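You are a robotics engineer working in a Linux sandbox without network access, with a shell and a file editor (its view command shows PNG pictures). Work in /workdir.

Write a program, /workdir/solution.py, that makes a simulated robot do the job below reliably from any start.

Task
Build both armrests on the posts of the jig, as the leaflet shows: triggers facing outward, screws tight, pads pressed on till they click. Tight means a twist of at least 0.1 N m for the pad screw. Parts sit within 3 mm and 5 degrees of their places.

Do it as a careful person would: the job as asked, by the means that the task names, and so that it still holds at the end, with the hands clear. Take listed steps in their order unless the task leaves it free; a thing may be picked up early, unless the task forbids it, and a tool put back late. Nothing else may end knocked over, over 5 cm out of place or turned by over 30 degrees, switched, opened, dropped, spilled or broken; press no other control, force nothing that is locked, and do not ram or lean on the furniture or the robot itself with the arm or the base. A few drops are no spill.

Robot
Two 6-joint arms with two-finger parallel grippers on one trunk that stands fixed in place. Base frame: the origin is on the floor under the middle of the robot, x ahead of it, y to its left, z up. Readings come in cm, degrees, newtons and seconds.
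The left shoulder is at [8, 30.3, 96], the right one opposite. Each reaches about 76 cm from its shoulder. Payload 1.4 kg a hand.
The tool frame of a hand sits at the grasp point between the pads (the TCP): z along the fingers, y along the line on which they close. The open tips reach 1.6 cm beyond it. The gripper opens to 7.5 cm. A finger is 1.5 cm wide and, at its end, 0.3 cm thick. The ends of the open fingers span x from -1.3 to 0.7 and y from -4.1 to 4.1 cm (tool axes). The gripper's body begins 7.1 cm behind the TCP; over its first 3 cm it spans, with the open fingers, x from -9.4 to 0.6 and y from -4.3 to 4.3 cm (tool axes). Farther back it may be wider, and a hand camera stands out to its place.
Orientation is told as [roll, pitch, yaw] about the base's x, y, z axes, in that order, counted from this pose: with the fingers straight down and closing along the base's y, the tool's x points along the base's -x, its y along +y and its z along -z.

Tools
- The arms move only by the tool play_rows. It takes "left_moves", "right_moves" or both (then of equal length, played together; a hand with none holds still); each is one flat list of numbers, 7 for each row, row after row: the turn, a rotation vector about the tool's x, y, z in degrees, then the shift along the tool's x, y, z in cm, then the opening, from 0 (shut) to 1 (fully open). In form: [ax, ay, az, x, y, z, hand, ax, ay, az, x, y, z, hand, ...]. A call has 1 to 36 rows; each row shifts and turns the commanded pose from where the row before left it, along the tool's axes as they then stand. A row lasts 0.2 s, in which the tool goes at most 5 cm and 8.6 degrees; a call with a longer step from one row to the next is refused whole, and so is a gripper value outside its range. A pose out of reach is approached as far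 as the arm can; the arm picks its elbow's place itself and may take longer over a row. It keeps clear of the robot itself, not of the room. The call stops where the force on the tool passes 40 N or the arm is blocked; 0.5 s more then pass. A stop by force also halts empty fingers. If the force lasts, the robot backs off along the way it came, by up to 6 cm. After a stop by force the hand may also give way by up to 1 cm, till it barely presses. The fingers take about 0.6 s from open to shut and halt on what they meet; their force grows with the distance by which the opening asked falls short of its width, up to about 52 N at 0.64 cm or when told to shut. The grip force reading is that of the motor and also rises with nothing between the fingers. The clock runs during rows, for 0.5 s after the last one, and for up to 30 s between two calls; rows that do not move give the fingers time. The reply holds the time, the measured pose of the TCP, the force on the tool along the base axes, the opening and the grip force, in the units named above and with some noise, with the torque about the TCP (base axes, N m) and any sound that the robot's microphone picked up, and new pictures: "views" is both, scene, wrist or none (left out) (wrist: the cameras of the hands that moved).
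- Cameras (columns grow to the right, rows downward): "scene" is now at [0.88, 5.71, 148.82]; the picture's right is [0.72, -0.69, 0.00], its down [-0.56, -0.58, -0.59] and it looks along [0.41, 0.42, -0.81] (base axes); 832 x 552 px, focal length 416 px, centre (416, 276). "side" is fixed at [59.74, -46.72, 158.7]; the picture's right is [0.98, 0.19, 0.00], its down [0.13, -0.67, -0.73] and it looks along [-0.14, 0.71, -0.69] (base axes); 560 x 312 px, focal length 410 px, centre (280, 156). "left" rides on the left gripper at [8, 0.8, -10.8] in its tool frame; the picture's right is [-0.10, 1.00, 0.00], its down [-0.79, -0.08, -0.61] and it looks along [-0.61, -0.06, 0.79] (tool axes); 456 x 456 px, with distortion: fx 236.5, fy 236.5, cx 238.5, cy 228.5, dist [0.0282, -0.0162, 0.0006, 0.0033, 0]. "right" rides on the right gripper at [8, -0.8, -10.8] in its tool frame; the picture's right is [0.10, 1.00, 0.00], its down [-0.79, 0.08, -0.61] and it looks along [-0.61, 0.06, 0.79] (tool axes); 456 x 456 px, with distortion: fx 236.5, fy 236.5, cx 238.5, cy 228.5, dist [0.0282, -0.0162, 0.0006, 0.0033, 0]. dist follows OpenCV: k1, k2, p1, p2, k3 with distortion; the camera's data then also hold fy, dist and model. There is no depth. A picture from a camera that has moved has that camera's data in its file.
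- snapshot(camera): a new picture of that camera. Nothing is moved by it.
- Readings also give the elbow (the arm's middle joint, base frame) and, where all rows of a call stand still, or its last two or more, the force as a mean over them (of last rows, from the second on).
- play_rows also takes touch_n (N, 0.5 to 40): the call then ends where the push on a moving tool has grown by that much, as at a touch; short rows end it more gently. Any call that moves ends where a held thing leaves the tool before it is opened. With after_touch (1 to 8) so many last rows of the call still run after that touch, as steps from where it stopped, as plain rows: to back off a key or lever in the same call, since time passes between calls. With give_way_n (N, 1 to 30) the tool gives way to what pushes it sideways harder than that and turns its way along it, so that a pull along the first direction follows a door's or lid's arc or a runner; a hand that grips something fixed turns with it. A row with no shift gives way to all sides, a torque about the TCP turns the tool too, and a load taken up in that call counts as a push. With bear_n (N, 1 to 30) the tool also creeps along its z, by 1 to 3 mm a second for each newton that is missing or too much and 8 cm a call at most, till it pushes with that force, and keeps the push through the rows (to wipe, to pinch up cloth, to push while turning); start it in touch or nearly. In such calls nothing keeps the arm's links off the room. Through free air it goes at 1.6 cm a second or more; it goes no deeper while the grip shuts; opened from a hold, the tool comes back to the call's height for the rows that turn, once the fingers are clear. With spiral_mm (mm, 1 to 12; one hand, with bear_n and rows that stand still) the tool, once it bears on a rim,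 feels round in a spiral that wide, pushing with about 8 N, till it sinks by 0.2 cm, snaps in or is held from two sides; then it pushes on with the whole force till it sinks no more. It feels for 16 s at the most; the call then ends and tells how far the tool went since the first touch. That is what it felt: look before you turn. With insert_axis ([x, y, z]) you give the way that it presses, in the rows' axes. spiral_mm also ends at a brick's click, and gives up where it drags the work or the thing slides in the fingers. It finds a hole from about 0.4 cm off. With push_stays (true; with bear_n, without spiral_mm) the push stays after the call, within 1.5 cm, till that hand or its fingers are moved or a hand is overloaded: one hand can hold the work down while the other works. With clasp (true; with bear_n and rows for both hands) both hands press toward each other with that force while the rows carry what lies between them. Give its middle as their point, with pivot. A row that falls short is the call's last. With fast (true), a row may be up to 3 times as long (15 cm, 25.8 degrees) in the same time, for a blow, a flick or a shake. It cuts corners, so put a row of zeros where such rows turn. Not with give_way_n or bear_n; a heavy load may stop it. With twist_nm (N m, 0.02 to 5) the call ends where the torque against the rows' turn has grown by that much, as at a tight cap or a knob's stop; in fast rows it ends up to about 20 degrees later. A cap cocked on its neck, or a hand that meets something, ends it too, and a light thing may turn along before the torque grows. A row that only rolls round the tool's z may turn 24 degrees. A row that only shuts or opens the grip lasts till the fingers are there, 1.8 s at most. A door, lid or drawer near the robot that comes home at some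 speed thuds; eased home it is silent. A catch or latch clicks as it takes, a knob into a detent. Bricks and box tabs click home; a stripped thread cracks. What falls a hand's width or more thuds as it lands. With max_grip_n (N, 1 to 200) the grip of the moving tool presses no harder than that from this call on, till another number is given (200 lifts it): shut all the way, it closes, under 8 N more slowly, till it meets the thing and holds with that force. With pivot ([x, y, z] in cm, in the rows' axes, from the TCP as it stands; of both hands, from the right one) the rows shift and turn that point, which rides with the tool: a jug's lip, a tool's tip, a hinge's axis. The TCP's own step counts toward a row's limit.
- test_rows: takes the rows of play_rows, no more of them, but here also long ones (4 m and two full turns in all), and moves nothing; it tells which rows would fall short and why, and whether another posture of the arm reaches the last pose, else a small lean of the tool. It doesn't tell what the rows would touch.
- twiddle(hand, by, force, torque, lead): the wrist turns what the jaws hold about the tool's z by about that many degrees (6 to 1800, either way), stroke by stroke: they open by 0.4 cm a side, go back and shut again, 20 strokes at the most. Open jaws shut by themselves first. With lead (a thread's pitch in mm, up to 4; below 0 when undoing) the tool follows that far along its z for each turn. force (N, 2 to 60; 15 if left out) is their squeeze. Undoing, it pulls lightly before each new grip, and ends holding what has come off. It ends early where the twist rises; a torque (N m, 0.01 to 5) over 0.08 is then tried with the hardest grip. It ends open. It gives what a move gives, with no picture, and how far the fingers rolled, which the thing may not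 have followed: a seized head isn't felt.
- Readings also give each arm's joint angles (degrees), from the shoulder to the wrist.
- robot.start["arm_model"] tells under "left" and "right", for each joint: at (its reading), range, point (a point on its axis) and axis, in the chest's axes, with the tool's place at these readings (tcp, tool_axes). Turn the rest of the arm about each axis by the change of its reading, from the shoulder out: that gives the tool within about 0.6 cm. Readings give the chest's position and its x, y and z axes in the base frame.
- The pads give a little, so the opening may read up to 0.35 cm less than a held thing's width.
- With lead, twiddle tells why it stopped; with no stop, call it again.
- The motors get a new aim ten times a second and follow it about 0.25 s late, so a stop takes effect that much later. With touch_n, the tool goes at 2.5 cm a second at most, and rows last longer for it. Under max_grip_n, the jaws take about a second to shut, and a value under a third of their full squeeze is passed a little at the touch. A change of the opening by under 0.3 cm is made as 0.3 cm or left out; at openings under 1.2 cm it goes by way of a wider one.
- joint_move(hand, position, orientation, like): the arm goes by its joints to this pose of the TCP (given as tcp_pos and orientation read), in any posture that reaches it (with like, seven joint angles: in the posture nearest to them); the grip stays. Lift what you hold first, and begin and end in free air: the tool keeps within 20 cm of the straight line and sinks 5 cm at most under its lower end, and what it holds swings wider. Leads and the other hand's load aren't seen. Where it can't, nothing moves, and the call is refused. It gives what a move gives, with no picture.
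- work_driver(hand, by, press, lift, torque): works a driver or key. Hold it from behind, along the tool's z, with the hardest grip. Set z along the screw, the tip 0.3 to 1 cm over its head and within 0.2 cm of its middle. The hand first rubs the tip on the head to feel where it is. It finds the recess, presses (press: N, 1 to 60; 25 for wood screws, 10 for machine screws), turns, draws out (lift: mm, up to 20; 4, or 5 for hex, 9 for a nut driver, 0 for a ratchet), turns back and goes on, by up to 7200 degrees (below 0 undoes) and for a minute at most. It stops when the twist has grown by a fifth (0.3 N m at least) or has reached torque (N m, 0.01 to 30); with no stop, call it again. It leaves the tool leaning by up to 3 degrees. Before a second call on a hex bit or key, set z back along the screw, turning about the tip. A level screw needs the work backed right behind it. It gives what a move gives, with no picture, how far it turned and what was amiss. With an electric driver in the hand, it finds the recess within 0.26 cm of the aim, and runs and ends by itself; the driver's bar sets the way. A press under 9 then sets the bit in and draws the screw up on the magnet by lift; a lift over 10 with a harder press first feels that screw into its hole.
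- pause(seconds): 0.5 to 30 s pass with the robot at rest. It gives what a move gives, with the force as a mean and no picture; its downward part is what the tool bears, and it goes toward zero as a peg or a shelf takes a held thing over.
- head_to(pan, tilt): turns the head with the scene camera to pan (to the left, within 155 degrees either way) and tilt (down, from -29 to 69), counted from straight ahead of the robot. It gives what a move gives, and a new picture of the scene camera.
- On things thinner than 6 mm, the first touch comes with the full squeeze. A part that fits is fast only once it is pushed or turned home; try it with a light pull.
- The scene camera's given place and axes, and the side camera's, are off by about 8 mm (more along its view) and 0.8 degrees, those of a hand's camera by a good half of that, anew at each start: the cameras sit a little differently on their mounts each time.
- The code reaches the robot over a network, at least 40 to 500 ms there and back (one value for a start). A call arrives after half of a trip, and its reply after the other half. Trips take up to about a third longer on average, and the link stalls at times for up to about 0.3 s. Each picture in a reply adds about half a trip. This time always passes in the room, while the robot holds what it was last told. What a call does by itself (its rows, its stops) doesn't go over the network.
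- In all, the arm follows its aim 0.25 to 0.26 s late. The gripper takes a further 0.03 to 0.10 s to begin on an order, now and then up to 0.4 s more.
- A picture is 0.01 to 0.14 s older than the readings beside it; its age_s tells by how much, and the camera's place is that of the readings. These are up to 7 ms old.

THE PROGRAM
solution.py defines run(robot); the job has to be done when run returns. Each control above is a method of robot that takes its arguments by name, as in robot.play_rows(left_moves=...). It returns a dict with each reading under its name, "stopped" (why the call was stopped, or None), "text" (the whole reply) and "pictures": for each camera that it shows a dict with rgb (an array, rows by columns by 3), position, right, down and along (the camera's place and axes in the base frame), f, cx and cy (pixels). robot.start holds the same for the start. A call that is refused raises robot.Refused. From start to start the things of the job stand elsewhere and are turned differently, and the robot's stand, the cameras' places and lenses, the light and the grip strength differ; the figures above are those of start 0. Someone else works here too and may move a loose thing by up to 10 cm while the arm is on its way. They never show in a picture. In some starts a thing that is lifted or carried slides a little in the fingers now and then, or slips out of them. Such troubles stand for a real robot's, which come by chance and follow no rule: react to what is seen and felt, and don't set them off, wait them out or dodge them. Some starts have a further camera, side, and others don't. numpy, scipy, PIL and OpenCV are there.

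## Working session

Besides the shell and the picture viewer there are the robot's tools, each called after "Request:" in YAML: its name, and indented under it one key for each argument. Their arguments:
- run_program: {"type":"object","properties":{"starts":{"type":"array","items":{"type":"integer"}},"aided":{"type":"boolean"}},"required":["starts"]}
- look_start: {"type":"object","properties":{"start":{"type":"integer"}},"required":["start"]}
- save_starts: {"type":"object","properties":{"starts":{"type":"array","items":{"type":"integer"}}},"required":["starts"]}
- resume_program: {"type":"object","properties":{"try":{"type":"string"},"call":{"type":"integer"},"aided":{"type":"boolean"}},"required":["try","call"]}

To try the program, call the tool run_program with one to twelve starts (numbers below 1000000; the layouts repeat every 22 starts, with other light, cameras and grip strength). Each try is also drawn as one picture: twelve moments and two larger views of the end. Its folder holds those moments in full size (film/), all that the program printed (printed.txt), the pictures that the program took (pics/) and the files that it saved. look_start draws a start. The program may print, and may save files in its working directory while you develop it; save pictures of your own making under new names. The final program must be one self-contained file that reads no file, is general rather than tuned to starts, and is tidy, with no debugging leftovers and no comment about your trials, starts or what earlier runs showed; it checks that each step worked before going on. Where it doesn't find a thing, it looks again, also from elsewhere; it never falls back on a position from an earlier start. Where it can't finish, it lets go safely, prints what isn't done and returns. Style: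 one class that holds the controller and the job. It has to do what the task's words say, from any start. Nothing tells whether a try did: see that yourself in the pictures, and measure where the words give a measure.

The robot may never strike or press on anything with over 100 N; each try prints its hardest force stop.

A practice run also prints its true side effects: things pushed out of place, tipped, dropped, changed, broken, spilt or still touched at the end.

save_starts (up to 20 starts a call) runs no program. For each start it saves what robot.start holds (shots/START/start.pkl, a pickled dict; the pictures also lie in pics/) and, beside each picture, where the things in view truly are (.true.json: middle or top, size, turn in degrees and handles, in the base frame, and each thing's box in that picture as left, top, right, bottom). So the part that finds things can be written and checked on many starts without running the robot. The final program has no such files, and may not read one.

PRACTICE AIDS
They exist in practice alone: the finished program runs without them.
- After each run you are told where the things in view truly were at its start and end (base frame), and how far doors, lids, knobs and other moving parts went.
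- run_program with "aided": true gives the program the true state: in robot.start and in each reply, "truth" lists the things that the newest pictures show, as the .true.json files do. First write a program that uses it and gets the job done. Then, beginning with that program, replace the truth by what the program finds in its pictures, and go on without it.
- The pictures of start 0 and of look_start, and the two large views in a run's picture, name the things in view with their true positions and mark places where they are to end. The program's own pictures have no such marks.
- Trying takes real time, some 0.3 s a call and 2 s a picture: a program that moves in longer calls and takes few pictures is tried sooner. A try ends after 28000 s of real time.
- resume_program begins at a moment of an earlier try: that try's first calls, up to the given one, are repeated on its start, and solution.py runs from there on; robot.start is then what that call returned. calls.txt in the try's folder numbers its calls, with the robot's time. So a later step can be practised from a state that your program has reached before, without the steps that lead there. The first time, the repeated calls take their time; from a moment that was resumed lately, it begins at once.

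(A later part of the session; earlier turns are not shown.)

```bash
cd /workdir; cat src/g_main.py src/d_look.py
```

```text
    # ------------------------------------------------------------ the job

    def take_inventory(self):
        """Find all loose parts; a screw may also lie in a plate."""
        self.survey()
        for kind in ('pad', 'column', 'plate', 'trigger', 'spring'):
            self.locate(kind, 2)
        if not self.locate('screw', 4, sweep=False):
            riders = 0
            for plate in self.loose('plate'):
                view, plate = self.look_at(plate)
                riders += bool(plate and self.rider(view, plate))
            if not self.locate('screw', 4 - riders):
                self.doubtful = self.loose('plate')
        self.things = [thing for thing in self.things if thing.sure or not thing.loose]
        self.counted = True

    def rider(self, view, plate):
        """The end of a plate near which a screw lies in it, or 0."""
        if sum(thing.sure for thing in self.loose('screw')) >= 4 or plate.tries > 4:
            return 0
        strength, place = clutter(view, plate, [thing for thing in self.things if thing is not plate])
        self.note('clutter', strength, place, pictures=[(view, [plate])])
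        return np.copysign(1, place) if strength > 0.14 or plate in self.doubtful else 0

    def gather(self, step):
        """Bring those parts of later steps into the open that the growing armrests would put out of reach."""
        for thing in [thing for thing in self.things if thing.loose and thing.sure and thing.tries < 3]:
            before = STEPS[:STEPS.index(thing.kind)]
            if step not in before or thing not in self.things or norm(thing.pose[:2, 3] - self.jig.pose[:2, 3]) > 28:
                continue
            present, grasps = self.things, list(twisted_grasps(thing))
            self.things = [other for other in present if not (other.loose and other.kind in before)] + [
                part for post in self.posts for kind, part in post.plan.items() if kind in before]
            later = self.pick_costs(thing, grasps).min()
            self.things = present
            if later > 1.3 and later > self.pick_costs(thing, grasps).min() + 0.3:
                self.note('GATHER', thing.kind, thing.pose[:2, 3], later)
                self.carry(*self.look_at(thing), False)

    def carry(self, view, thing, direct=True):
        """Take a part that a view has just shown one move nearer to its seat."""
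        if thing is None:
            raise Trouble('a part is no longer where it was')
        thing.tries += 1
        end = self.rider(view, thing) if thing.kind == 'plate' and direct else 0
        move = self.choose_move(thing, self.open_seats(thing.kind), direct and not end)
        self.note('MOVE', thing.kind, thing.pose[:2, 3], move.arm.name, move.cost, move.seat and (move.seat.post.side, move.seat.name), bool(move.grasp.twists), inverse(move.arm, thing.pose @ move.grasp.approach), inverse(move.arm, move.target @ move.grasp.pose))
        self.pick(move.arm, thing, move.grasp)
        if move.seat:
            self.insert(move.arm, move.seat, move.grasp.release)
            return
        if end:
            self.doubtful = [plate for plate in self.doubtful if plate is not thing]
            self.tip_out(move.arm, end, move.target[:3, 3])
        self.put_down(move.arm, move.target)
        if end:
            self.survey()
            self.locate('screw', 4, sweep=False)

    def free_hands(self):
        """Draw the hands back from whatever they are near, and put away what they hold."""
        for arm in self.arms.values():
            for _ in range(5):
                higher = shift(z=2) @ self.tool(arm)
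                if self.clearance(arm, self.joints(arm), partner=False) < 1 and joint_room(inverse(arm, higher)) > 0:
                    self.line(arm, higher, learn=0)
        for arm in self.arms.values():
            if arm.held and arm.width < 0.25:
                self.lose(arm)
            elif arm.held is self.driver is not None:
                self.stow_driver(arm)
            elif arm.held:
                self.park(self.other(arm))
                self.set_aside(arm)

    def mount(self, kind):
        self.gather(kind)
        self.carry(*self.find(kind))

    def press_pad(self, post):
        self.press_home(post.parts['pad'])
        post.tight.add('pad')

    def tighten(self):
        """Drive home all screws that are not yet tight."""
        screws = [(post, hole) for post in self.posts for hole in holes(post) if hole not in post.tight]
        arm = self.draw_driver([self.seats('bit', *screw) for screw in screws])
        for post, hole in screws:
            for _ in range(3):
                seats = self.seats('bit', post, hole)
                seat = seats[self.best_pose(arm, [seat.host.pose @ seat.offset for seat in seats], seats[0].part.entry + 1.5)]
                self.set_bit(arm, seat)
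                if self.run_screw(arm, seat):
                    post.tight.add(hole)
                    self.note('TIGHT', post.side, hole)
                    break
            else:
                raise Trouble('a screw does not come tight')
        self.stow_driver(arm)

    def to_do(self):
        """What is left of the job, in the leaflet's order: for each step its name and the action that takes it further."""
        if not self.posts:
            return [('find the jig and build the armrests', self.set_up)]
        steps = [('find the parts', self.take_inventory)] * (not self.counted)
        for kind in STEPS:
            if kind == 'pad':
                steps += [('tighten the screws', self.tighten)] * any(set(holes(post)) - post.tight for post in self.posts)
                steps += [('press a pad home', partial(self.press_pad, post)) for post in self.posts if 'pad' in set(post.parts) - post.tight]
            if self.open_seats(kind):
                steps.append(('mount a %s' % kind, partial(self.mount, kind)))
        return steps + [('take the hands clear', partial(self.park, *self.arms.values()))] * any(map(self.astir, self.arms.values()))

    def progress(self):
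        return sum(len(post.parts) + len(post.tight) for post in self.posts)

    def build(self):
        """Work through the steps; after a setback, tidy up, look at the bench anew and go on."""
        best, idle, upset = 0, 0, False
        while self.to_do() and idle < 14 and self.setbacks < 9:
            name, action = self.to_do()[0]
            try:
                if upset and self.posts:
                    self.free_hands()
                    self.survey()
                upset = False
                action()
            except (Trouble, self.robot.Refused) as trouble:
                print('Setback while trying to %s: %s' % (name, trouble))
                self.note('TROUBLE', trouble)
                self.setbacks, upset = self.setbacks + 1, True
            self.checkpoint('%04d' % self.n)
            idle += 1
            if self.progress() > best:
                best, idle, self.setbacks = self.progress(), 0, 0

    def run(self):
        try:
            self.build()
        finally:
            left = [name for name, _ in self.to_do()]
            if left:
                self.let_go()
            print('Not done: %s.' % '; '.join(left) if left else 'Both armrests are built.')

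    def let_go(self):
        """Put away what the hands hold and take them clear; failing that, open them where they are."""
        for _ in range(2):
            try:
                self.free_hands()
                self.park(*self.arms.values())
                return
            except (Trouble, self.robot.Refused) as trouble:
                print('Setback while letting go: %s' % trouble)
    # ------------------------------------------------------------ looking

    def robot_bodies(self):
        """Both arms as they stand now; returns the hands by name, and all parts that can hide something."""
        hands, parts = {}, []
        for arm in self.arms.values():
            poses = link_poses(arm, self.joints(arm))
            hand = hands[arm.name] = body('palm', poses[3], sigma=HAND_DOUBT)
            parts += [hand, body('camera', np.eye(4), hand)] + finger_bodies(hand, arm.width)
            parts += [body(kind, pose) for kind, pose in zip(('upper arm', 'forearm', 'wrist'), poses)]
        return hands, parts

    def views(self, *arms):
        """What the cameras of these hands see now."""
        hands, parts = self.robot_bodies()
        found = []
        for arm in arms:
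            picture = self.reply['pictures'].get(arm.name) or self.call('snapshot', camera=arm.name)['pictures'][arm.name]
            hand = hands[arm.name]
            view = make_view(picture, body('block', arm.mount, hand), [p for p in parts if p.kind != 'camera' or p.parent is not hand])
            view.hand, view.hands, view.arm = hand, hands, arm
            found.append(view)
        return found

    def head_view(self, pan, tilt):
        picture = self.call('head_to', pan=float(pan), tilt=float(tilt))['pictures']['scene']
        return make_view(picture, body('block', picture_pose(picture)), self.robot_bodies()[1])

    def viewpoints(self, arm, target, near, far, gap=2.0, clear=True, count=3000):
        """Joint angles from which the hand's camera looks at a point, and the ways from the point to the camera."""
        random = self.random.uniform
        outward = np.degrees(np.arctan2(target[1] - 30 * arm.side, target[0] - 6))
        tools = (rot(Z, outward + random(-50, 50, count)) @ rot(Y, random(-85, 30, count)) @ rot(X, random(-45, 45, count))
                 @ FINGERS_DOWN @ rot(Z, random(-110, 110, count)))
        rays = unit(np.c_[random(-0.25, 0.25, count), random(-0.5, -0.3, count), np.ones(count)]) * random(near, far, (count, 1))
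        cameras = tools @ arm.mount
        tools[:, :3, 3] = target - cameras[:, :3, 3] - (cameras[:, :3, :3] @ rays[..., None])[..., 0]
        q = inverse(arm, tools)
        q = q[joint_room(q) > 2]
        eyes = (forward(arm, q) @ arm.mount)[:, :3, 3]
        if clear:
            hands, parts = self.robot_bodies()
            partner = [(part, 0.2) for part in parts if hands[self.other(arm).name] in lineage(part)]
            free = ~hidden(eyes, target, partner + [(thing, -0.05) for thing in self.things if thing.kind not in SHINY])
            q, eyes = q[free], eyes[free]
        q, eyes = q[:450], eyes[:450]
        gaps = [self.clearance(arm, q[k:k + 150], max(arm.width, arm.opening)) for k in range(0, len(q), 150)]
        free = np.concatenate(gaps + [[]]) > gap
        return q[free], eyes[free] - target

    def go_and_look(self, arm, goal):
        self.travel(arm, goal, hold=3, views='wrist')
        return self.views(arm)[0]

    def trust(self, arm, hand):
        """Till its next long move, reckon the arm's pose from where a fit has found its hand."""
        arm.base = world(hand) @ inv(hand.pose) @ arm.base

    def astir(self, arm):
        return abs(self.joints(arm) - PARKED).max() > 8

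    def park(self, *arms):
        """Swing arms out of the way; where one hems the other in, that one goes first."""
        arms = list(filter(self.astir, arms))
        if arms and self.apart(arms[0], self.joints(arms[0]), self.joints(self.other(arms[0]))) < 8 and not self.route(arms[0], PARKED, 20):
            arms = [self.other(arms[0]), arms[0]]
        for arm in arms:
            self.travel(arm, PARKED)

    # ------------------------------------------------------------ the bench

    def find_jig(self, view):
        """The jig in a picture, starting from its red clamp; None if it isn't there."""
        best, least = None, 0.6
        for spots in patches(view, (view.colour[..., 0] > 0.7) & (view.colour[..., 1] > -0.2), 40, TABLE + 2.5):
            centre = spots.mean(0)
            _, spread, axes = np.linalg.svd(spots - centre, full_matrices=False)
            length, width = spread[:2] * np.sqrt(12 / len(spots))
            if 5 < length < 12 and 1.5 < width < 4.5 and norm(centre[:2]) < 95:
                ahead = axes[0] * np.sign(axes[0] @ centre)
                jig = body('jig', flat(*centre[:2], np.degrees(np.arctan2(ahead[1], ahead[0]))), sigma=[2, 2, 2, 3, 3, 6])
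                seen, share = fit([(view, jig)], [jig], (10, 8, 6, 4, 3, 2, 2), 6)[0]
                if seen > 150 and share > least:
                    best, least = jig, share
        return best

    def set_up(self):
        """Find the jig and the driver, and note what stands round the working area."""
        self.things = [zone(np.eye(4), (10, 100, -100, 100, 0, TABLE + 10))]
        self.park(*self.arms.values())
        pan, tilt = self.robot.start['head pan, tilt']
        for turn in (0, 25, -25, 50, -50):
            view = self.head_view(pan + turn, tilt)
            jig = self.find_jig(view)
            if jig:
                break
        else:
            raise Trouble('the jig was not found')
        eye, seen = world(view.camera)[:3, 3], world(jig)
        centre = eye + (seen[:3, 3] - eye) * (TABLE - eye[2]) / (seen[2, 3] - eye[2])
        self.jig = body('jig', flat(*centre[:2], yaw_of(seen)))
        self.things += [self.jig, zone(self.jig.pose, *SURROUNDINGS)]
        self.find_driver()
        self.calibrate()
        del self.things[0]
        grid = np.array(list(itertools.product(*(np.arange(*span, 2.0) for span in WORKING_AREA.T), [0.4])))
        cells = apply(self.jig.pose, grid)
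        self.cells = cells[(np.hypot(cells[:, 0] - 6, abs(cells[:, 1]) - 30) < 76) & (cells[:, 0] > 20)]
        self.posts = [Record(side=side, parts={}, plan={}, tight=set()) for side in (1, -1)]
        for post, kind in itertools.product(self.posts, ('column', 'plate')):
            seat = self.seats(kind, post)[0]
            post.plan[kind] = body(kind, seat.host.pose @ seat.offset)

    def overview(self):
        """The head camera's view of the working area, set true by the jig."""
        self.park(*self.arms.values())
        x, y = self.jig.pose[:2, 3]
        view = self.head_view(np.degrees(np.arctan2(y, x)) + self.random.uniform(-6, 6), 55)
        view.camera.sigma = 0.8
        fit([(view, self.jig)], self.things, (8, 6, 4, 3, 2, 2), 8)
        accept(view.camera)
        view.camera.sigma = None
        return view

    def find_driver(self):
        for _ in range(3):
            view = self.overview()
            for spots in patches(view, (view.colour[..., 1] > 0.55) & (view.colour[..., 0] < 0), 150, TABLE + 17.5):
                if norm(spots.mean(0) - self.jig.pose[:3, 3]) < 45:
                    foot = body('block', flat(*spots.mean(0)[:2], yaw_of(self.jig.pose)), sigma=[2, 2, 0.05, 0.1, 0.1, 2])
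                    pair = [body('driver', DRIVER_STOWED, foot), body('holder', np.eye(4), foot)]
                    if fit([(view, item) for item in pair], pair, (8, 6, 4, 3, 2, 2), 5)[:, 1].min() > 0.6:
                        self.driver, self.holder = (body(item.kind, world(item)) for item in pair)
                        self.things += [self.driver, self.holder]
                        return
        raise Trouble('the electric driver was not found')

    # ------------------------------------------------------------ calibration

    def calibrate(self):
        """Learn where the arms and their cameras truly are, from pictures of the jig and of the fingers."""
        records, guess = [], np.zeros(len(CALIBRATION_DOUBT))
        for arm in self.arms.values():
            self.park(self.other(arm))
            options, rays = self.viewpoints(arm, apply(self.jig.pose, [-3, 0, 3]), 22, 40, 3)
            rays, novelty, taken, fingers = unit(rays), 0, 0, []
            for opening in (7.5, 6, 4.5, 3.2) * 4:
                k = np.argmax((novelty if taken else rays[:, 2]) - 0.0015 * norm(options - self.joints(arm)))
                change = np.minimum(norm(rays - rays[k]), 0.6) + 0.003 * np.minimum(norm(options - options[k]), 100)
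                novelty = np.minimum(novelty, change) if taken else change
                arm.opening = opening
                view = self.go_and_look(arm, inverse(arm, forward(Record(side=arm.side, base=arm.base), options[k])))
                if len(fingers) < 4:
                    fingers.append((view, arm.width))
                    self.place_camera(arm, fingers)
                jig = self.sight_jig(view)
                if jig:
                    records.append(Record(arm=arm, read=arm.read, slack=arm.slack / arm.backlash.clip(1e-6), seen=inv(world(view.camera)) @ world(jig),
                                          weight=np.linalg.cholesky(np.linalg.inv(jig.covariance + np.diag(VIEW_NOISE) ** 2)).T))
                    guess = self.solve_calibration(records, guess)
                    taken += 1
                else:
                    rays[k, 2] = -9
                if taken == 10:
                    break
            if taken < 5:
                raise Trouble('the %s camera could not be calibrated' % arm.name)

    def place_camera(self, arm, pictures):
        """Find where a hand's camera sits from pictures of its fingers, given as (view, opening)."""
        results = []
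        for x, y in sorted(itertools.product((0, -0.6, 0.6), repeat=2), key=norm):
            camera = body('block', arm.given_mount @ shift(x, y), sigma=[0.4, 0.4, 0.7, 0.3, 0.3, 0.3])
            views = [Record(**{**vars(view), 'camera': camera, 'robot_parts': finger_bodies(None, width)}) for view, width in pictures]
            share = fit([(view, finger) for view in views for finger in view.robot_parts[:2]], [], (6, 4, 3, 2, 2), 6)[:, 1].mean()
            results.append((share, world(camera)))
            if share > 0.9:
                break
        arm.given_mount = max(results, key=first)[1]
        self.note('camera', len(results), max(results, key=first)[0], arm.given_mount[:3, 3])

    def sight_jig(self, view):
        """The jig as a hand's camera sees it, though the camera's pose be some degrees off; None if it can't be made out."""
        clamp, nudge = apply(self.jig.pose, [0, 0, 2.3]), np.zeros(3)
        red = patches(view, (view.colour[..., 0] > 0.7) & (view.colour[..., 1] > -0.2), 150, clamp[2])
        red = [spots for spots in red if norm(spots.mean(0) - clamp) < 7]
        if red:
            nudge = np.vstack(red).mean(0) - clamp
        for offset, turn, slide in ((0, 0, 8), (1, 0, 10), (1, 4, 10), (1, -4, 10), (1, 0, 20), (1, 8, 14), (1, -8, 14)):
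            jig = body('jig', shift(*offset * nudge) @ self.jig.pose @ rot(Z, turn), sigma=[2, 2, 2, 4, 4, 4])
            seen, share = fit([(view, jig)], [jig], (10, 8, 6, 4, 3, 2, 2), slide)[0]
            if seen > 150 and share > 0.72:
                return jig
        return None

    def solve_calibration(self, records, guess):
        """Fit joint offsets, shoulders and camera mounts so that all sightings put the jig in one place."""
        def models(x):
            away = self.jig.pose @ inv(self.jig.pose @ flat(*x[:3], 0))
            for arm, p in zip(self.arms.values(), x[3:].reshape(2, -1)):
                yield arm, Record(side=arm.side, offset=p[:6], base=away @ arm.nominal.base @ from_step(SHOULDER_SAG + p[6:12]),
                                  mount=arm.given_mount @ from_step(p[12:18]), backlash=BACKLASH + [p[18], 0, 0, 0, 0, 0])

        def misses(x):
            found = [x / CALIBRATION_DOUBT]
            for arm, model in models(x):
                own = [(r.read + model.offset + r.slack * model.backlash, r.seen, r.weight) for r in records if r.arm is arm]
                if own:
                    q, seen, weights = map(np.array, zip(*own))
                    found.append((weights @ to_step(inv(self.jig.pose) @ forward(model, q) @ model.mount @ seen)[..., None]).ravel())
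            return np.concatenate(found)

        best = least_squares(misses, guess, loss='soft_l1', f_scale=2, x_scale=CALIBRATION_DOUBT, max_nfev=15).x
        for arm, model in models(best):
            vars(arm).update(vars(model), usual_base=model.base, backlash=abs(model.backlash))
        return best

    # ------------------------------------------------------------ loose parts

    def loose(self, kind):
        return [thing for thing in self.things if thing.kind == kind and thing.loose]

    def forget(self, thing):
        self.things = [other for other in self.things if other is not thing]

    def take_stock(self, view, centre, reach):
        """Bring the list of loose parts up to date with what a view shows round a place; notes which of them it shows for sure."""
        view.hand.sigma, view.shown = None, []
        eye = world(view.camera)[:3, 3]
        earlier = [thing for thing in self.things if thing.loose and norm(thing.pose[:2, 3] - centre[:2]) < reach]
        known = [thing for thing in self.things if thing not in earlier]
        for kind in LOOKS:
            for score, pose in detect(view, kind, known, centre, reach, 4 + 4 * (kind in SHINY), 9):
                distance = norm(pose[:3, 3] - eye)
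                place = apply(inv(self.jig.pose), pose[:3, 3])
                if not (WORKING_AREA[0] < place[:2]).all() or not (place[:2] < WORKING_AREA[1]).all():
                    continue
                plain = bool(kind not in SHINY or distance < 32)
                sure, good = plain and score > (0.5 if kind in ('plate', 'pad', 'trigger') else 0), score > (0.25 if plain or kind == 'spring' else 0.15)
                if good and plain:
                    pose, share = recognise(view, kind, pose, known)
                    good = share > 0.55 and score + share > 1.12
                if good:
                    twin = min((t for t in earlier if t.kind == kind), key=lambda t: norm(t.pose[:2, 3] - pose[:2, 3]), default=None)
                    if twin is None or norm(twin.pose[:2, 3] - pose[:2, 3]) > (1.8 if kind in SHINY else 4):
                        twin = body(kind, pose)
                        twin.loose, twin.distance = True, np.inf
                        self.things.append(twin)
                    else:
                        earlier.remove(twin)
                    if distance < max(twin.distance, PARTS[kind].distance + 6):
                        twin.pose, twin.distance, twin.score = pose, distance, score
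                    twin.sure |= sure
                    known.append(twin)
                    view.shown += [twin] * sure
        for thing in earlier:
            middle = apply(thing.pose, [PARTS[thing.kind].middle])
            if in_view(view, middle, known)[0] and norm(middle[0] - eye) < (max(thing.distance + 10, 32) if thing.kind in SHINY else 150):
                self.things.remove(thing)
        view.hand.sigma = HAND_DOUBT
        self.note('stock', centre[:2], [(t.kind[:3], *t.pose[:2, 3].round().astype(int).tolist(), round(t.score, 2)) for t in known if t.loose and (t in view.shown or reach > 20)])

    def survey(self):
        """Take stock of the whole working area with the head camera."""
        view = self.overview()
        view.hand = Record()
        self.take_stock(view, apply(self.jig.pose, [-5, 0, 0]), 60)
        self.unseen = np.where(in_view(view, self.cells, self.things), 0.1, 1.0)

    def examine(self, place, distance):
        """Look down on a place from close by, and take stock there; returns the view, if there is a way to one."""
        self.unseen[norm(self.cells - place) < 10] *= 0.5
        for extra in (0, 7, 15):
            options = []
            for arm in self.arms.values():
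                if not arm.held:
                    q, rays = self.viewpoints(arm, place, distance - 3 + extra, distance + 3 + extra)
                    merits = np.minimum(unit(rays)[:, 2], 0.93) + 0.1 * np.sign(place[1]) * arm.side - 0.0007 * norm(q - self.joints(arm))
                    options += [(merit + self.random.uniform(0, 0.05), arm, goal) for merit, goal in zip(merits, q)]
            if options and (max(options, key=first)[0] > 0.5 or extra == 15):
                _, arm, goal = max(options, key=first)
                self.park(self.other(arm))
                arm.opening = FULL_OPENING
                view = self.go_and_look(arm, goal)
                self.take_stock(view, place, 13)
                near = (norm(self.cells - place) < 12) & (norm(self.cells - world(view.camera)[:3, 3]) < 31)
                self.unseen[near & in_view(view, self.cells, self.things)] *= 0.05
                return view
        return None

    def look_at(self, thing):
        """See a loose thing anew from close by; returns the view and the thing, which is None if it is not there."""
        place = apply(thing.pose, PARTS[thing.kind].middle)
        place[2] = place_beads(thing.pose, box_beads(BOXES[thing.kind]))[:, 2].max() + 0.1
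        for _ in range(1 + (thing.sure or thing.score > 0.4)):
            view = self.examine(place, PARTS[thing.kind].distance)
            seen = [other for other in view.shown if other.kind == thing.kind] if view else []
            if seen:
                break
        if thing not in seen:
            self.forget(thing)
        return view, min(seen, key=lambda other: norm(other.pose[:3, 3] - place), default=None)

    def locate(self, kind, count, sweep=True):
        """Look about till so many loose parts of a kind are known for sure; returns whether they are."""
        while sum(thing.sure for thing in self.loose(kind)) < count:
            guesses = [thing for thing in self.loose(kind) if not thing.sure]
            free = box_gap(np.c_[self.cells, np.zeros(len(self.cells))][:, None], *self.obstacles()) > 0.2
            hopes = (norm(self.cells[:, None] - self.cells) < 9) @ (self.unseen * free)
            if guesses:
                self.look_at(max(guesses, key=lambda thing: thing.score))
            elif sweep and hopes.max() > 1.2:
                self.examine(self.cells[(hopes * free).argmax()], 20)
            else:
                return False
        return True
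```

```bash
cd /workdir; cat src/a_geo.py src/c_motion.py
```

```text
import itertools
from functools import partial

import cv2
import numpy as np
from scipy.ndimage import median_filter
from scipy.optimize import least_squares
from scipy.spatial import ConvexHull
from scipy.spatial.transform import Rotation


class Record:
    """Named values; two records are equal only if they are the same one."""

    def __init__(self, **values):
        vars(self).update(values)


# ---------------------------------------------------------------- poses (cm, degrees, 4 x 4 matrices)

X, Y, Z = range(3)
TABLE = 74.0


def rot(axis, degrees):
    a = np.radians(np.asarray(degrees, float))
    pose = np.zeros(a.shape + (4, 4)) + np.eye(4)
    i, j = (axis + 1) % 3, (axis + 2) % 3
    pose[..., i, i] = pose[..., j, j] = np.cos(a)
    pose[..., j, i], pose[..., i, j] = np.sin(a), -np.sin(a)
    return pose


def shift(x=0.0, y=0.0, z=0.0):
    p = np.stack(np.broadcast_arrays(x, y, z), -1)
    pose = np.zeros(p.shape[:-1] + (4, 4)) + np.eye(4)
    pose[..., :3, 3] = p
    return pose


def flat(x, y, yaw, z=TABLE):
    return shift(x, y, z) @ rot(Z, yaw)


def inv(pose):
    return np.linalg.inv(pose)


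def apply(pose, points):
    points = np.asarray(points, float)
    if points.ndim == 1:
        return pose[..., :3, :3] @ points + pose[..., :3, 3]
    return points @ np.swapaxes(pose[..., :3, :3], -1, -2) + pose[..., None, :3, 3]


def from_step(step):
    """The pose of six numbers: a shift and a rotation vector."""
    pose = shift(*step[:3])
    pose[:3, :3] = cv2.Rodrigues(np.radians(step[3:]))[0]
    return pose


def to_step(pose):
    return np.concatenate([pose[..., :3, 3], Rotation.from_matrix(pose[..., :3, :3]).as_rotvec(degrees=True)], -1)


def yaw_of(pose):
    return np.degrees(np.arctan2(pose[..., 1, 0], pose[..., 0, 0]))


def norm(v):
    return np.linalg.norm(v, axis=-1)


def first(entry):
    return entry[0]


def unit(v):
    return v / (norm(v)[..., None] + 1e-12)


# ---------------------------------------------------------------- the arms

SIDES = {'left': 1, 'right': -1}
LIMITS = np.array([[-140, 165], [-85, 115], [16, 172], [-85, 85], [5, 175], [-115, 115]], float)
FINGERS_DOWN = np.diag([-1.0, 1.0, -1.0, 1.0])
FULL_OPENING = 7.5
STIFFNESS = np.radians([80, 80, 80, 10, 10, 10])
PARKED = np.array([-115, 12, 72, 62, 90, 0.0])
BACKLASH = np.array([0.14, 0.02, 0, 0, 0.01, 0.05])
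SHOULDER_SAG = np.array([0, 0, -0.15, 0, -0.55, 0])
VIEW_NOISE = [0.06, 0.06, 0.06, 0.14, 0.14, 0.14]
# Place of the jig, then for each arm: joint offsets, shoulder pose, camera mount, backlash of the first joint.
CALIBRATION_DOUBT = np.r_[2, 2, 1, np.tile([1.5, 0.5, 0.7, 2.7, 1.7, 2, 0.2, 0.2, 0.3, 0.4, 0.4, 0.05,
                                            0.06, 0.04, 0.04, 0.1, 0.18, 0.1, 0.07], 2)]
HAND_DOUBT = [0.12, 0.12, 0.12, 0.25, 0.25, 0.25]
GRIP_DOUBT = [0.15, 0.06, 0.15, 2.5, 3, 2.5]
AXIAL_GRIP_DOUBT = [0.15, 0.06, 0.07, 2.5, 3, 2.5]
SEAT_DOUBT = [0.05, 0.05, 0.05, 0.4, 0.4, 0.4]
NUDGES = np.vstack([np.zeros(6), 0.01 * np.eye(6)])
FRICTION_PLAY = np.array([0.22, 0.1, 0.28, 0.35, 0.3, 0.3])
FRICTION_BY_REACH = np.array([0, 0.016, 0, 0, 0, 0])
WRIST = np.arange(6) > 2
TREMOR = [1.0, 0.9, 0.8, 0.65, 0.5, 0.4, 0, 0]


def link_poses(arm, q):
    """Poses of upper arm, forearm, wrist and tool for joint angles q (..., 6)."""
    side, q = arm.side, np.moveaxis(np.asarray(q, float), -1, 0)
    upper = arm.base @ rot(Z, -side * q[0]) @ shift(x=2) @ rot(Y, q[1])
    fore = upper @ shift(z=26.4) @ rot(Y, q[2])
    wrist = fore @ shift(-6, 0, 24.5) @ rot(Y, q[3])
    tool = wrist @ shift(z=7.4) @ rot(X, side * (90 - q[4])) @ rot(Z, -side * q[5]) @ shift(4.4, 0, 16.63)
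    return upper, fore, wrist, tool


def forward(arm, q):
    return link_poses(arm, q)[3]


def inverse(arm, tool):
    """Joint angles for tool poses (..., 4, 4); nan where the arm is too short."""
    side, tool = arm.side, inv(arm.base) @ tool
    wrist = apply(tool, [-4.4, 0, -16.63])
    heading = np.degrees(np.arctan2(wrist[..., 1], wrist[..., 0]))
    local = rot(Z, -heading) @ tool
    pitch = np.degrees(np.arctan2(local[..., 0, 2], local[..., 2, 2])) % 360
    lean = -np.degrees(np.arcsin(np.clip(local[..., 1, 2], -1, 1)))
    roll = yaw_of(rot(X, -lean) @ rot(Y, -pitch) @ local)
    out = np.hypot(wrist[..., 0], wrist[..., 1]) - 2 - 7.4 * np.sin(np.radians(pitch))
    up = wrist[..., 2] - 7.4 * np.cos(np.radians(pitch))
    upper, fore = 26.4, np.hypot(6, 24.5)
    cosine = (out ** 2 + up ** 2 - upper ** 2 - fore ** 2) / (2 * upper * fore)
    bend = np.arccos(np.where(abs(cosine) <= 1, cosine, np.nan))
    shoulder = np.degrees(np.arctan2(out, up) - np.arctan2(fore * np.sin(bend), upper + fore * np.cos(bend)))
    elbow = np.degrees(bend + np.arctan2(6, 24.5))
    return np.stack([-side * heading, shoulder, elbow, pitch - shoulder - elbow, 90 - side * lean, -side * roll], -1)


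def joint_torques(arm, q, point, force):
    """Torques (N m) at the joints from a force at a point of the tool."""
    spots = apply(forward(arm, q + NUDGES), point)
    return (spots[1:] - spots[0]) @ force / np.radians(1)


def joint_room(q):
    """Degrees left to the nearest joint limit or to the straight elbow; negative if out of reach."""
    room = np.minimum(q - LIMITS[:, 0], LIMITS[:, 1] - q) - [0, 0, 8, 0, 0, 0]
    return np.nan_to_num(room.min(-1), nan=-99)


def beads(a, b, count, radius):
    return np.c_[np.linspace(a, b, count), np.full(count, radius)]


def finger_beads():
    """Points on one shut finger; its thickness grows along y."""
    levels = np.r_[1.55, 1.1, np.arange(0.8, -1.4, -0.3), -1.8, -3.3, -4.5, -5.1, -6.6]
    known = [-5.1, -4.5, -3.3, -1.8, -0.9, 0, 1.55]
    backs = np.interp(levels, known, [-9.4, -7, -5, -3.3, -2.5, -1.75, -0.45])
    thick = np.interp(levels, known, [2.2, 2.0, 1.55, 1.1, 0.8, 0.55, 0.3])
    return np.vstack([beads([0.65, y, z], [back, y, z], int(2 + (0.65 - back) / 2.2), np.clip(-0.15 * (z + 1.5), 0, 0.7))
                      for z, back, t in zip(levels, backs, thick) for y in (0, t)])


FINGER = finger_beads()
GRIPPER = np.vstack([beads([x, -3.4, -7.9], [x, 3.4, -7.9], 4, 1.1) for x in (-0.3, -3, -5.8, -8.6)] + [
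    beads([-4.4, 0, -11], [-4.4, 0, -17.5], 3, 3.4), beads([-8.4, -1, -10], [-8.4, 1, -10], 2, 1.5),
    beads([0, 0, -12.1], [6, 0, -12.1], 4, 1.0), beads([8.7, -0.6, -12], [8.7, 0.6, -12], 2, 1.9)])
PALM = GRIPPER + [0, 0, 0, 0.8]
BULK = np.vstack([GRIPPER] + [beads([x, -y, z], [x, y, z], 2, 0) for x, y, z in ((0.7, 4.1, 1.6), (0.7, 6, -5.1), (-9.4, 6, -5.1))])
ARM = [beads([0, 0, 8], [0, 0, 26.4], 4, 4.8), beads([-5, 0, 4], [-6, 0, 24.5], 5, 4.6),
       np.vstack([beads([0, 0, 4], [0, 0, 7.4], 2, 4.5), beads([-4.5, 0, 7.4], [-7.4, 0, 7.4], 2, 4.2), [-3, 0, 3, 4]])]


def hand_beads(opening):
    finger = FINGER + [0, opening / 2, 0, 0]
    return np.vstack([finger, finger * [1, -1, 1, 1], PALM])


def place_beads(pose, spheres):
    centres = apply(pose, spheres[:, :3])
    return np.concatenate([centres, np.broadcast_to(spheres[:, 3:], centres.shape[:-1] + (1,))], -1)


def box_gap(spheres, frames, halves):
    """Least gap between spheres (..., n, 4) and boxes, given by inverse poses and half sizes."""
    gap = np.full(spheres.shape[:-2], 99.0)
    low, high = spheres.reshape(-1, 4).min(0), spheres.reshape(-1, 4).max(0)
    for frame, half in zip(frames, halves):
        centre = -frame[:3, 3] @ frame[:3, :3]
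        reach = half @ abs(frame[:3, :3]) + high[3] + 4
        if (centre + reach > low[:3]).all() and (centre - reach < high[:3]).all():
            d = abs(spheres[..., :3] @ frame[:3, :3].T + frame[:3, 3]) - half
            gap = np.minimum(gap, (norm(np.maximum(d, 0)) + np.minimum(d.max(-1), 0) - spheres[..., 3]).min(-1))
    return gap


def pinch(x, y, low, heading, tilt):
    """A tool pose with a level closing line, the fingertips over (x, y) and their lowest corner at low."""
    pose = rot(Z, heading) @ rot(Y, -tilt) @ FINGERS_DOWN
    middle = apply(pose, [0.1, 0, 1.1])
    lowest = apply(pose, [[0.65, 0, 1.55], [-0.45, 0, 1.55]])[:, 2].min()
    return shift(x - middle[0], y - middle[1], low - lowest) @ pose


class ArmrestBuilder:
    def __init__(self, robot):
        self.robot = robot
        self.random = np.random.default_rng(0)
        self.reply = robot.start
        self.things, self.sounds, self.posts, self.doubtful = [], [], [], []
        self.driver, self.counted, self.setbacks = None, False, 0
        self.arms = {name: Record(name=name, side=side, nominal=Record(side=side, base=shift(6, 30 * side, 96)),
                                  base=shift(6, 30 * side, 96), offset=np.zeros(6), backlash=BACKLASH,
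                                  slack=np.zeros(6), load=np.zeros(6), friction=np.ones(6), read=None, held=None, grip=None,
                                  opening=min(robot.start[name + '_opening'], FULL_OPENING))
                     for name, side in SIDES.items()}
        self.take_readings(robot.start)
        for arm in self.arms.values():
            arm.aim, arm.usual_base = arm.read.copy(), arm.base
            arm.lens = make_view(robot.start['pictures'][arm.name], None, [])
            arm.mount = arm.given_mount = inv(arm.read_pose) @ picture_pose(robot.start['pictures'][arm.name])

    # ------------------------------------------------------------ readings

    def call(self, control, **arguments):
        reply = getattr(self.robot, control)(**arguments)
        if 'left_tcp_pos' in reply:
            self.take_readings(reply)
        self.sounds += [line for line in reply['text'].split('\n') if line.startswith('heard')]
        return reply

    def take_readings(self, reply):
        self.reply = reply
        for arm in self.arms.values():
            roll, pitch, yaw = reply[arm.name + '_orientation']
            arm.read_pose = shift(*reply[arm.name + '_tcp_pos']) @ rot(Z, yaw) @ rot(Y, pitch) @ rot(X, roll) @ FINGERS_DOWN
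            coarse = np.delete(reply[arm.name + '_joint angles'], 2)
            weights = np.array([6, 6, 6, 1, 1, 1])
            misses = to_step(inv(forward(arm.nominal, coarse + NUDGES)) @ arm.read_pose) * weights
            slope = (misses[0] - misses[1:]).T / NUDGES.max()
            read = coarse + np.linalg.solve(slope.T @ slope + np.eye(6), slope.T @ misses[0])
            if arm.read is not None:
                arm.slack = np.clip(arm.slack - (read - arm.read), -arm.backlash, arm.backlash)
            arm.read = read
            arm.width = reply[arm.name + '_opening']
            if arm.held:
                arm.held.pose = self.tool(arm) @ arm.grip

    def joints(self, arm):
        return arm.read + arm.offset + arm.slack

    def tool(self, arm):
        return forward(arm, self.joints(arm))

    def other(self, arm):
        return self.arms['right' if arm.name == 'left' else 'left']

    # ------------------------------------------------------------ collisions

    def obstacles(self, ignore=()):
        frames, halves = [], []
        for thing in self.things:
            if not any(thing is t for t in ignore):
                for box in np.reshape(getattr(thing, 'boxes', None) or BOXES[thing.kind], (-1, 3, 2)):
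                    frames.append(inv(thing.pose @ shift(*box.mean(1))))
                    halves.append((box[:, 1] - box[:, 0]) / 2)
        return frames, halves

    def body(self, arm, q, opening):
        """Spheres on the hand, and spheres on the links of the arm."""
        poses = link_poses(arm, q)
        links = np.concatenate([place_beads(pose, spheres) for pose, spheres in zip(poses, ARM)], -2)
        return place_beads(poses[3], hand_beads(opening)), links

    def clearance(self, arm, q, opening=None, ignore=(), table=True, load=True, partner=True, spare=0):
        """Gap between the arm at joint angles q (..., 6) and everything else; spare is given up of the allowance round its bulky parts."""
        hand, links = self.body(arm, q, arm.width if opening is None else opening)
        if arm.held and load:
            hand = np.concatenate([hand, place_beads(forward(arm, q) @ arm.grip, box_beads(BOXES[arm.held.kind]))], -2)
        spheres = np.concatenate([hand, links], -2)
        spheres[..., 3] = np.maximum(spheres[..., 3] - spare, 0)
        gap = box_gap(spheres, *self.obstacles([arm.held, *ignore]))
        bulky = spheres if table else spheres[..., 2 * len(FINGER):2 * len(FINGER) + len(PALM), :]
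        gap = np.minimum(gap, (bulky[..., 2] - bulky[..., 3]).min(-1) - TABLE)
        commanded = place_beads(forward(arm.nominal, q - arm.offset), BULK)
        gap = np.minimum(gap, box_gap(commanded, [shift(4, 0, -60)], [np.array([20.7, 38, 41])]))
        if partner:
            gap = np.minimum(gap, self.apart(arm, q, self.joints(self.other(arm))))
        return gap

    def apart(self, arm, q, other_q):
        """Gap between the arm at joint angles q (..., 6) and the other arm at other_q."""
        ours, theirs = self.outline(arm, q)[..., None, :], self.outline(self.other(arm), other_q)
        return (norm(ours[..., :3] - theirs[:, :3]) - ours[..., 3] - theirs[:, 3]).min((-1, -2))

    def outline(self, arm, q):
        """A few large spheres round a whole arm, to keep the two arms apart."""
        poses = link_poses(arm, q)
        hand = np.array([[0, 0, 0, 3], [-1.5, 0, -3.5, 4.5], [-2, 0, -7, 6], [-7, 0, -7, 6], [-4.4, 0, -13, 4.5],
                         [3, 0, -12, 2.5], [8.7, 0, -12, 3]])
        return np.concatenate([place_beads(pose, spheres) for pose, spheres in zip(poses, ARM + [hand])], -2)

    # ------------------------------------------------------------ moving

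    def play(self, arm, aims, hold=0, **options):
        """Send commanded joint angles to the arm as rows; returns the last reply."""
        rows, last = [], arm.aim
        for aim in aims:
            for count in itertools.count(1):
                poses = forward(arm.nominal, np.linspace(last, aim, count + 1))
                steps = to_step(inv(poses[:-1]) @ poses[1:])
                if norm(steps[:, :3]).max() < 4.8 and norm(steps[:, 3:]).max() < 8.4:
                    break
            rows += [[*step[3:], *step[:3]] for step in steps]
            last = aim
        rows += [[0] * 6] * hold
        for first in range(0, len(rows), 36):
            moves = [float(v) for row in rows[first:first + 36] for v in (*row, arm.opening / FULL_OPENING)]
            extra = {k: v for k, v in options.items() if k != 'views' or first + 36 >= len(rows)}
            reply = self.call('play_rows', **{arm.name + '_moves': moves}, **extra)
            if reply['stopped'] or 'out of reach' in reply['text']:
                arm.aim, arm.load = arm.read.copy(), np.zeros(6)
                reply['stopped'] = reply['stopped'] or 'out of reach'
                if 'left the tool' in reply['stopped'] and arm.held:
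                    self.lose(arm)
                return reply
        arm.aim = np.array(last)
        return reply

    def lose(self, arm):
        thing, arm.held = arm.held, None
        if thing is self.driver:
            thing.pose = self.holder.pose @ DRIVER_STOWED
        else:
            self.forget(thing)
        raise Trouble('the %s is not in the fingers' % thing.kind)

    def lead(self, arm, q, push=None):
        """How far the command has to lie beyond the joints to bear what is held, and for a push: a point of the tool and its force."""
        torques = joint_torques(arm, q, *push) if push else np.zeros(6)
        if arm.held:
            part = PARTS[arm.held.kind]
            torques += joint_torques(arm, q, apply(arm.grip, part.middle), [0, 0, part.weight])
        return torques / STIFFNESS

    def bear(self, arm, q, point, force):
        """With the joints at q, push down at a point of the tool. The push lasts till the next move."""
        arm.load = self.lead(arm, q, (point, [0, 0, -force]))
        return self.play(arm, [q - arm.offset + arm.load])

    def lean(self, arm, goal, point, force, rows=5, stay=5):
        """Ease toward a tool pose against whatever is touched, with a force at a point of the tool and a slight tremor."""
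        q = inverse(arm, goal)
        if joint_room(q) < -3:
            raise Trouble('a pose is out of reach')
        arm.load = self.lead(arm, q, (point, force))
        aims = np.linspace(arm.aim, q - arm.offset + arm.load, rows + 1)
        aims = [*aims[1:], *[aims[-1]] * stay]
        sizes = ([0.75] * len(aims) + TREMOR)[-len(aims):]
        return self.play(arm, [aim + (-1) ** k * sizes[k] * WRIST for k, aim in enumerate(aims)])

    def drive(self, arm, path, learn=0.8, shake=True, push=None, widen=0.5, **options):
        """Move through true joint angles. The large joints are led by their friction; a slight tremor frees the wrist of its own."""
        aims, last, way, shaken = [], self.joints(arm), np.zeros(6), WRIST & shake
        rest = arm.read + np.clip(arm.aim - arm.load - arm.read, -0.5, 0.5)
        for q in path:
            moving = (abs(q - last) > 0.03) | shaken
            way, last = np.where(moving, np.copysign(1, q - last), way), np.where(moving, q, last)
            arm.load = self.lead(arm, last, push)
            friction = arm.friction * (FRICTION_PLAY + FRICTION_BY_REACH * norm((forward(arm, last) - arm.base)[:2, 3]))
            slack_aim = np.where(way == 0, rest, last - arm.offset + way * arm.backlash) + arm.load
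            aims.append(slack_aim + way * friction * ~shaken)
        aims += [aims[-1]] * 2 + [slack_aim] * (len(TREMOR) - 3 if shake else 1)
        sizes = [0.75] * (len(aims) - len(TREMOR)) + TREMOR
        reply = self.play(arm, [aim + (-1) ** k * sizes[k] * shaken for k, aim in enumerate(aims)], **options)
        if reply['stopped'] and arm.held is self.driver is not None and abs(last - self.joints(arm)).max() < 8:
            # The sag under the driver's weight can pass for a blocked arm.
            reply = self.play(arm, [slack_aim])
        if reply['stopped']:
            raise Trouble('the %s arm was stopped: %s' % (arm.name, reply['stopped']))
        arm.last_move = Record(way=way, goal=last, friction=friction)
        self.learn(arm, learn, widen)

    def learn(self, arm, share=0.8, widen=0.5):
        """Make up for a share of the last move's miss from now on; widen is the part of it that is put down to friction."""
        move = arm.last_move
        short = share * move.way * (move.goal - self.joints(arm))
        wider = np.clip(arm.friction * (1 + widen * ~WRIST * short / move.friction), 0.7, 1.4) / arm.friction
        arm.friction = arm.friction * wider
        arm.aim = arm.aim - move.way * (short - (wider - 1) * move.friction)

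    def line_joints(self, arm, goal, start=None, step=1.0):
        start = self.tool(arm) if start is None else start
        turn = to_step(inv(start) @ goal)
        count = int(1 + max(norm(turn[:3]) / step, norm(turn[3:]) / (3 * step)))
        return inverse(arm, np.array([start @ from_step(turn * k / count) for k in range(1, count + 1)]))

    def line(self, arm, goal, step=1.0, **options):
        path = self.line_joints(arm, goal, step=step)
        if joint_room(path).min() < -3:
            raise Trouble('a straight move is out of reach')
        self.drive(arm, path, **options)

    def route(self, arm, goal, attempts=150, margin=2.5):
        """Joint angles of a free way to goal, if need be from two trees that grow toward each other; None if none is found."""
        start = self.joints(arm)
        opening = max(arm.opening, arm.width)
        ends = self.clearance(arm, np.array([start, goal]), opening)

        def free(a, b):
            q = np.linspace(a, b, int(2 + abs(b - a) @ [0.8, 0.8, 0.6, 0.3, 0.25, 0.15] / 1.5))
            tips = forward(arm, np.vstack([q, start, goal]))[:, :3, 3]
            need = (ends - 0.25 / margin + 0.1 * margin * norm(tips[:-2, None] - tips[-2:])).min(1)
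            return (self.clearance(arm, q, opening) >= np.minimum(need, margin)).all()

        def ladder(q):
            ways = [[q]]
            for shoulder, elbow in ((q[1] - 6, q[2] - 2), (q[1] - 12, q[2] + 2), (q[1] - 22, q[2] + 10), PARKED[1:3]):
                rung = np.clip([q[0], shoulder, elbow, q[1:4].sum() - shoulder - elbow - 3, *q[4:]], *LIMITS.T)
                if free(ways[-1][-1], rung):
                    ways.append(ways[-1] + [rung])
            return ways

        def shortened(way):
            k = 0
            while k < len(way) - 2:
                if free(way[k], way[k + 2]):
                    del way[k + 1]
                else:
                    k += 1
            return way[1:]

        if free(start, goal):
            return [goal]
        trees = [ladder(start), ladder(goal)]
        for k in range(max(map(len, trees))):
            near, far = (tree[min(k, len(tree) - 1)] for tree in trees)
            if k and free(near[-1], far[-1]):
                return shortened(near + far[::-1])
        for attempt in range(attempts):
            near, far = trees[attempt % 2], trees[1 - attempt % 2]
            wish = start + (goal - start) * self.random.random() + self.random.normal([0, -10, 0, 0, 0, 0], [15, 20, 20, 25, 20, 30])
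            branch = min(near, key=lambda way: norm(way[-1] - wish))
            node = branch[-1] + (wish - branch[-1]) * min(1, self.random.uniform(8, 45) / norm(wish - branch[-1]))
            if joint_room(node) > 0 and free(branch[-1], node):
                near.append(branch + [node])
                facing = min(far, key=lambda way: norm(way[-1] - node))
                if free(node, facing[-1]):
                    return shortened((near[-1] + facing[::-1])[::-1 if attempt % 2 else 1])
        return None

    def travel(self, arm, goal, **options):
        """Go through free air to joint angles or to a tool pose."""
        arm.base = arm.usual_base
        goal = inverse(arm, goal) if goal.ndim == 2 else goal
        if joint_room(goal) < -3:
            raise Trouble('a pose is out of reach')
        way = self.route(arm, goal)
        if way is None:
            way = self.route(arm, goal, 150, 1.5) or self.route(arm, goal, 300, 0.6)
            if way is None:
                raise Trouble('no free way for the %s arm' % arm.name)
            self.note('NARROW', arm.name, self.joints(arm), goal)
            corners = [self.joints(arm)] + way
            way = [q for a, b in zip(corners, way) for q in np.linspace(a, b, int(2 + norm(b - a) / 3))[1:]]
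        before = way[-2] if len(way) > 1 else self.joints(arm)
        ease = goal + (before - goal) * min(1, 2 / (norm(before - goal) + 1e-6))
        self.drive(arm, way[:-1] + [ease, goal], learn=1, shake=False, widen=0, **options)

    def shoulder_arc(self, arm, point):
        """The way that a point of the tool goes for each degree of the shoulder joint."""
        spots = apply(forward(arm, self.joints(arm) + NUDGES[[0, 2]]), point)
        return (spots[1] - spots[0]) / NUDGES.max()

    def settle(self, arm, goal, point, low, high, tolerance=0.05, tries=10, turn=1.2):
        """Hold a point of the tool between two heights over its place at the goal pose, so that the shoulder joint alone lowers it there."""
        arc = self.shoulder_arc(arm, point)
        wanted = apply(goal, point) + (low + high) / 2 * arc / arc[2]
        tolerances = np.array([tolerance, tolerance, (high - low) / 2, 1.2, 1.2, turn])

        def error(q):
            pose = forward(arm, q)
            miss = wanted - apply(pose, point)
            lean = Rotation.from_matrix(goal[:3, :3] @ pose[:3, :3].T).as_rotvec(degrees=True)
            return np.r_[miss[:2] - miss[2] * arc[:2] / arc[2], miss[2], lean] / tolerances

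        for _ in range(tries):
            q = self.joints(arm)
            miss = error(q)
            self.note('  settle', miss * tolerances, q)
            if abs(miss).max() < 1:
                return True
            slope = np.array([miss - error(q + nudge) for nudge in NUDGES[1:]]).T / NUDGES.max()
            for large in ([], [0], [2], [0, 2], [1], [0, 1], [1, 2], [0, 1, 2]):
                used, change = large + [3, 4, 5], np.zeros(6)
                change[used] = np.linalg.solve(slope[:, used].T @ slope[:, used] + 0.05 * np.eye(len(used)), slope[:, used].T @ miss)
                if abs(miss - slope @ change).max() < (0.5 if large else 0.9):
                    break
            self.drive(arm, [q + change])
        return abs(error(self.joints(arm))).max() < 1

    def dip(self, arm, point, depth):
        """Lower a point of the tool with the shoulder joint alone; returns how far it went."""
        before, turn = apply(self.tool(arm), point)[2], -depth / self.shoulder_arc(arm, point)[2]
        self.drive(arm, self.joints(arm) + np.outer([0.33, 0.67, 1], [0, turn, 0, 0, 0, 0]), learn=0, shake=False)
        return before - apply(self.tool(arm), point)[2]

    def probe(self, arm, point, depth, clear):
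        """Lower a point of the tool by depth, or till it rests on something and the wrist yields. The first part of the way is clear."""
        sunk, extra, wrist = 0, 0, arm.read[3:5]
        for _ in range(7):
            sunk += self.dip(arm, point, depth - sunk + extra)
            yielded = abs(arm.read[3:5] - wrist).max()
            self.note('  probe', depth, sunk, extra, arm.read[3:5] - wrist, arm.friction[1])
            if yielded > (0.22 if sunk > clear else 0.5):
                return
            if extra == 0 and not clear < sunk < depth:
                self.learn(arm)
            else:
                extra += 0.2
            if sunk > depth - 0.1 or extra > 0.9:
                return

    def hoist(self, arm, point, height):
        for _ in range(5):
            if height > 0.12:
                height += self.dip(arm, point, -height)
                self.learn(arm)

    def jaws(self, arm, opening, force=200, **options):
        """Open or shut the fingers with the joints at rest."""
        arm.opening = float(np.clip(opening, 0, FULL_OPENING))
        return self.play(arm, [arm.aim], hold=2, max_grip_n=force, **options)
```

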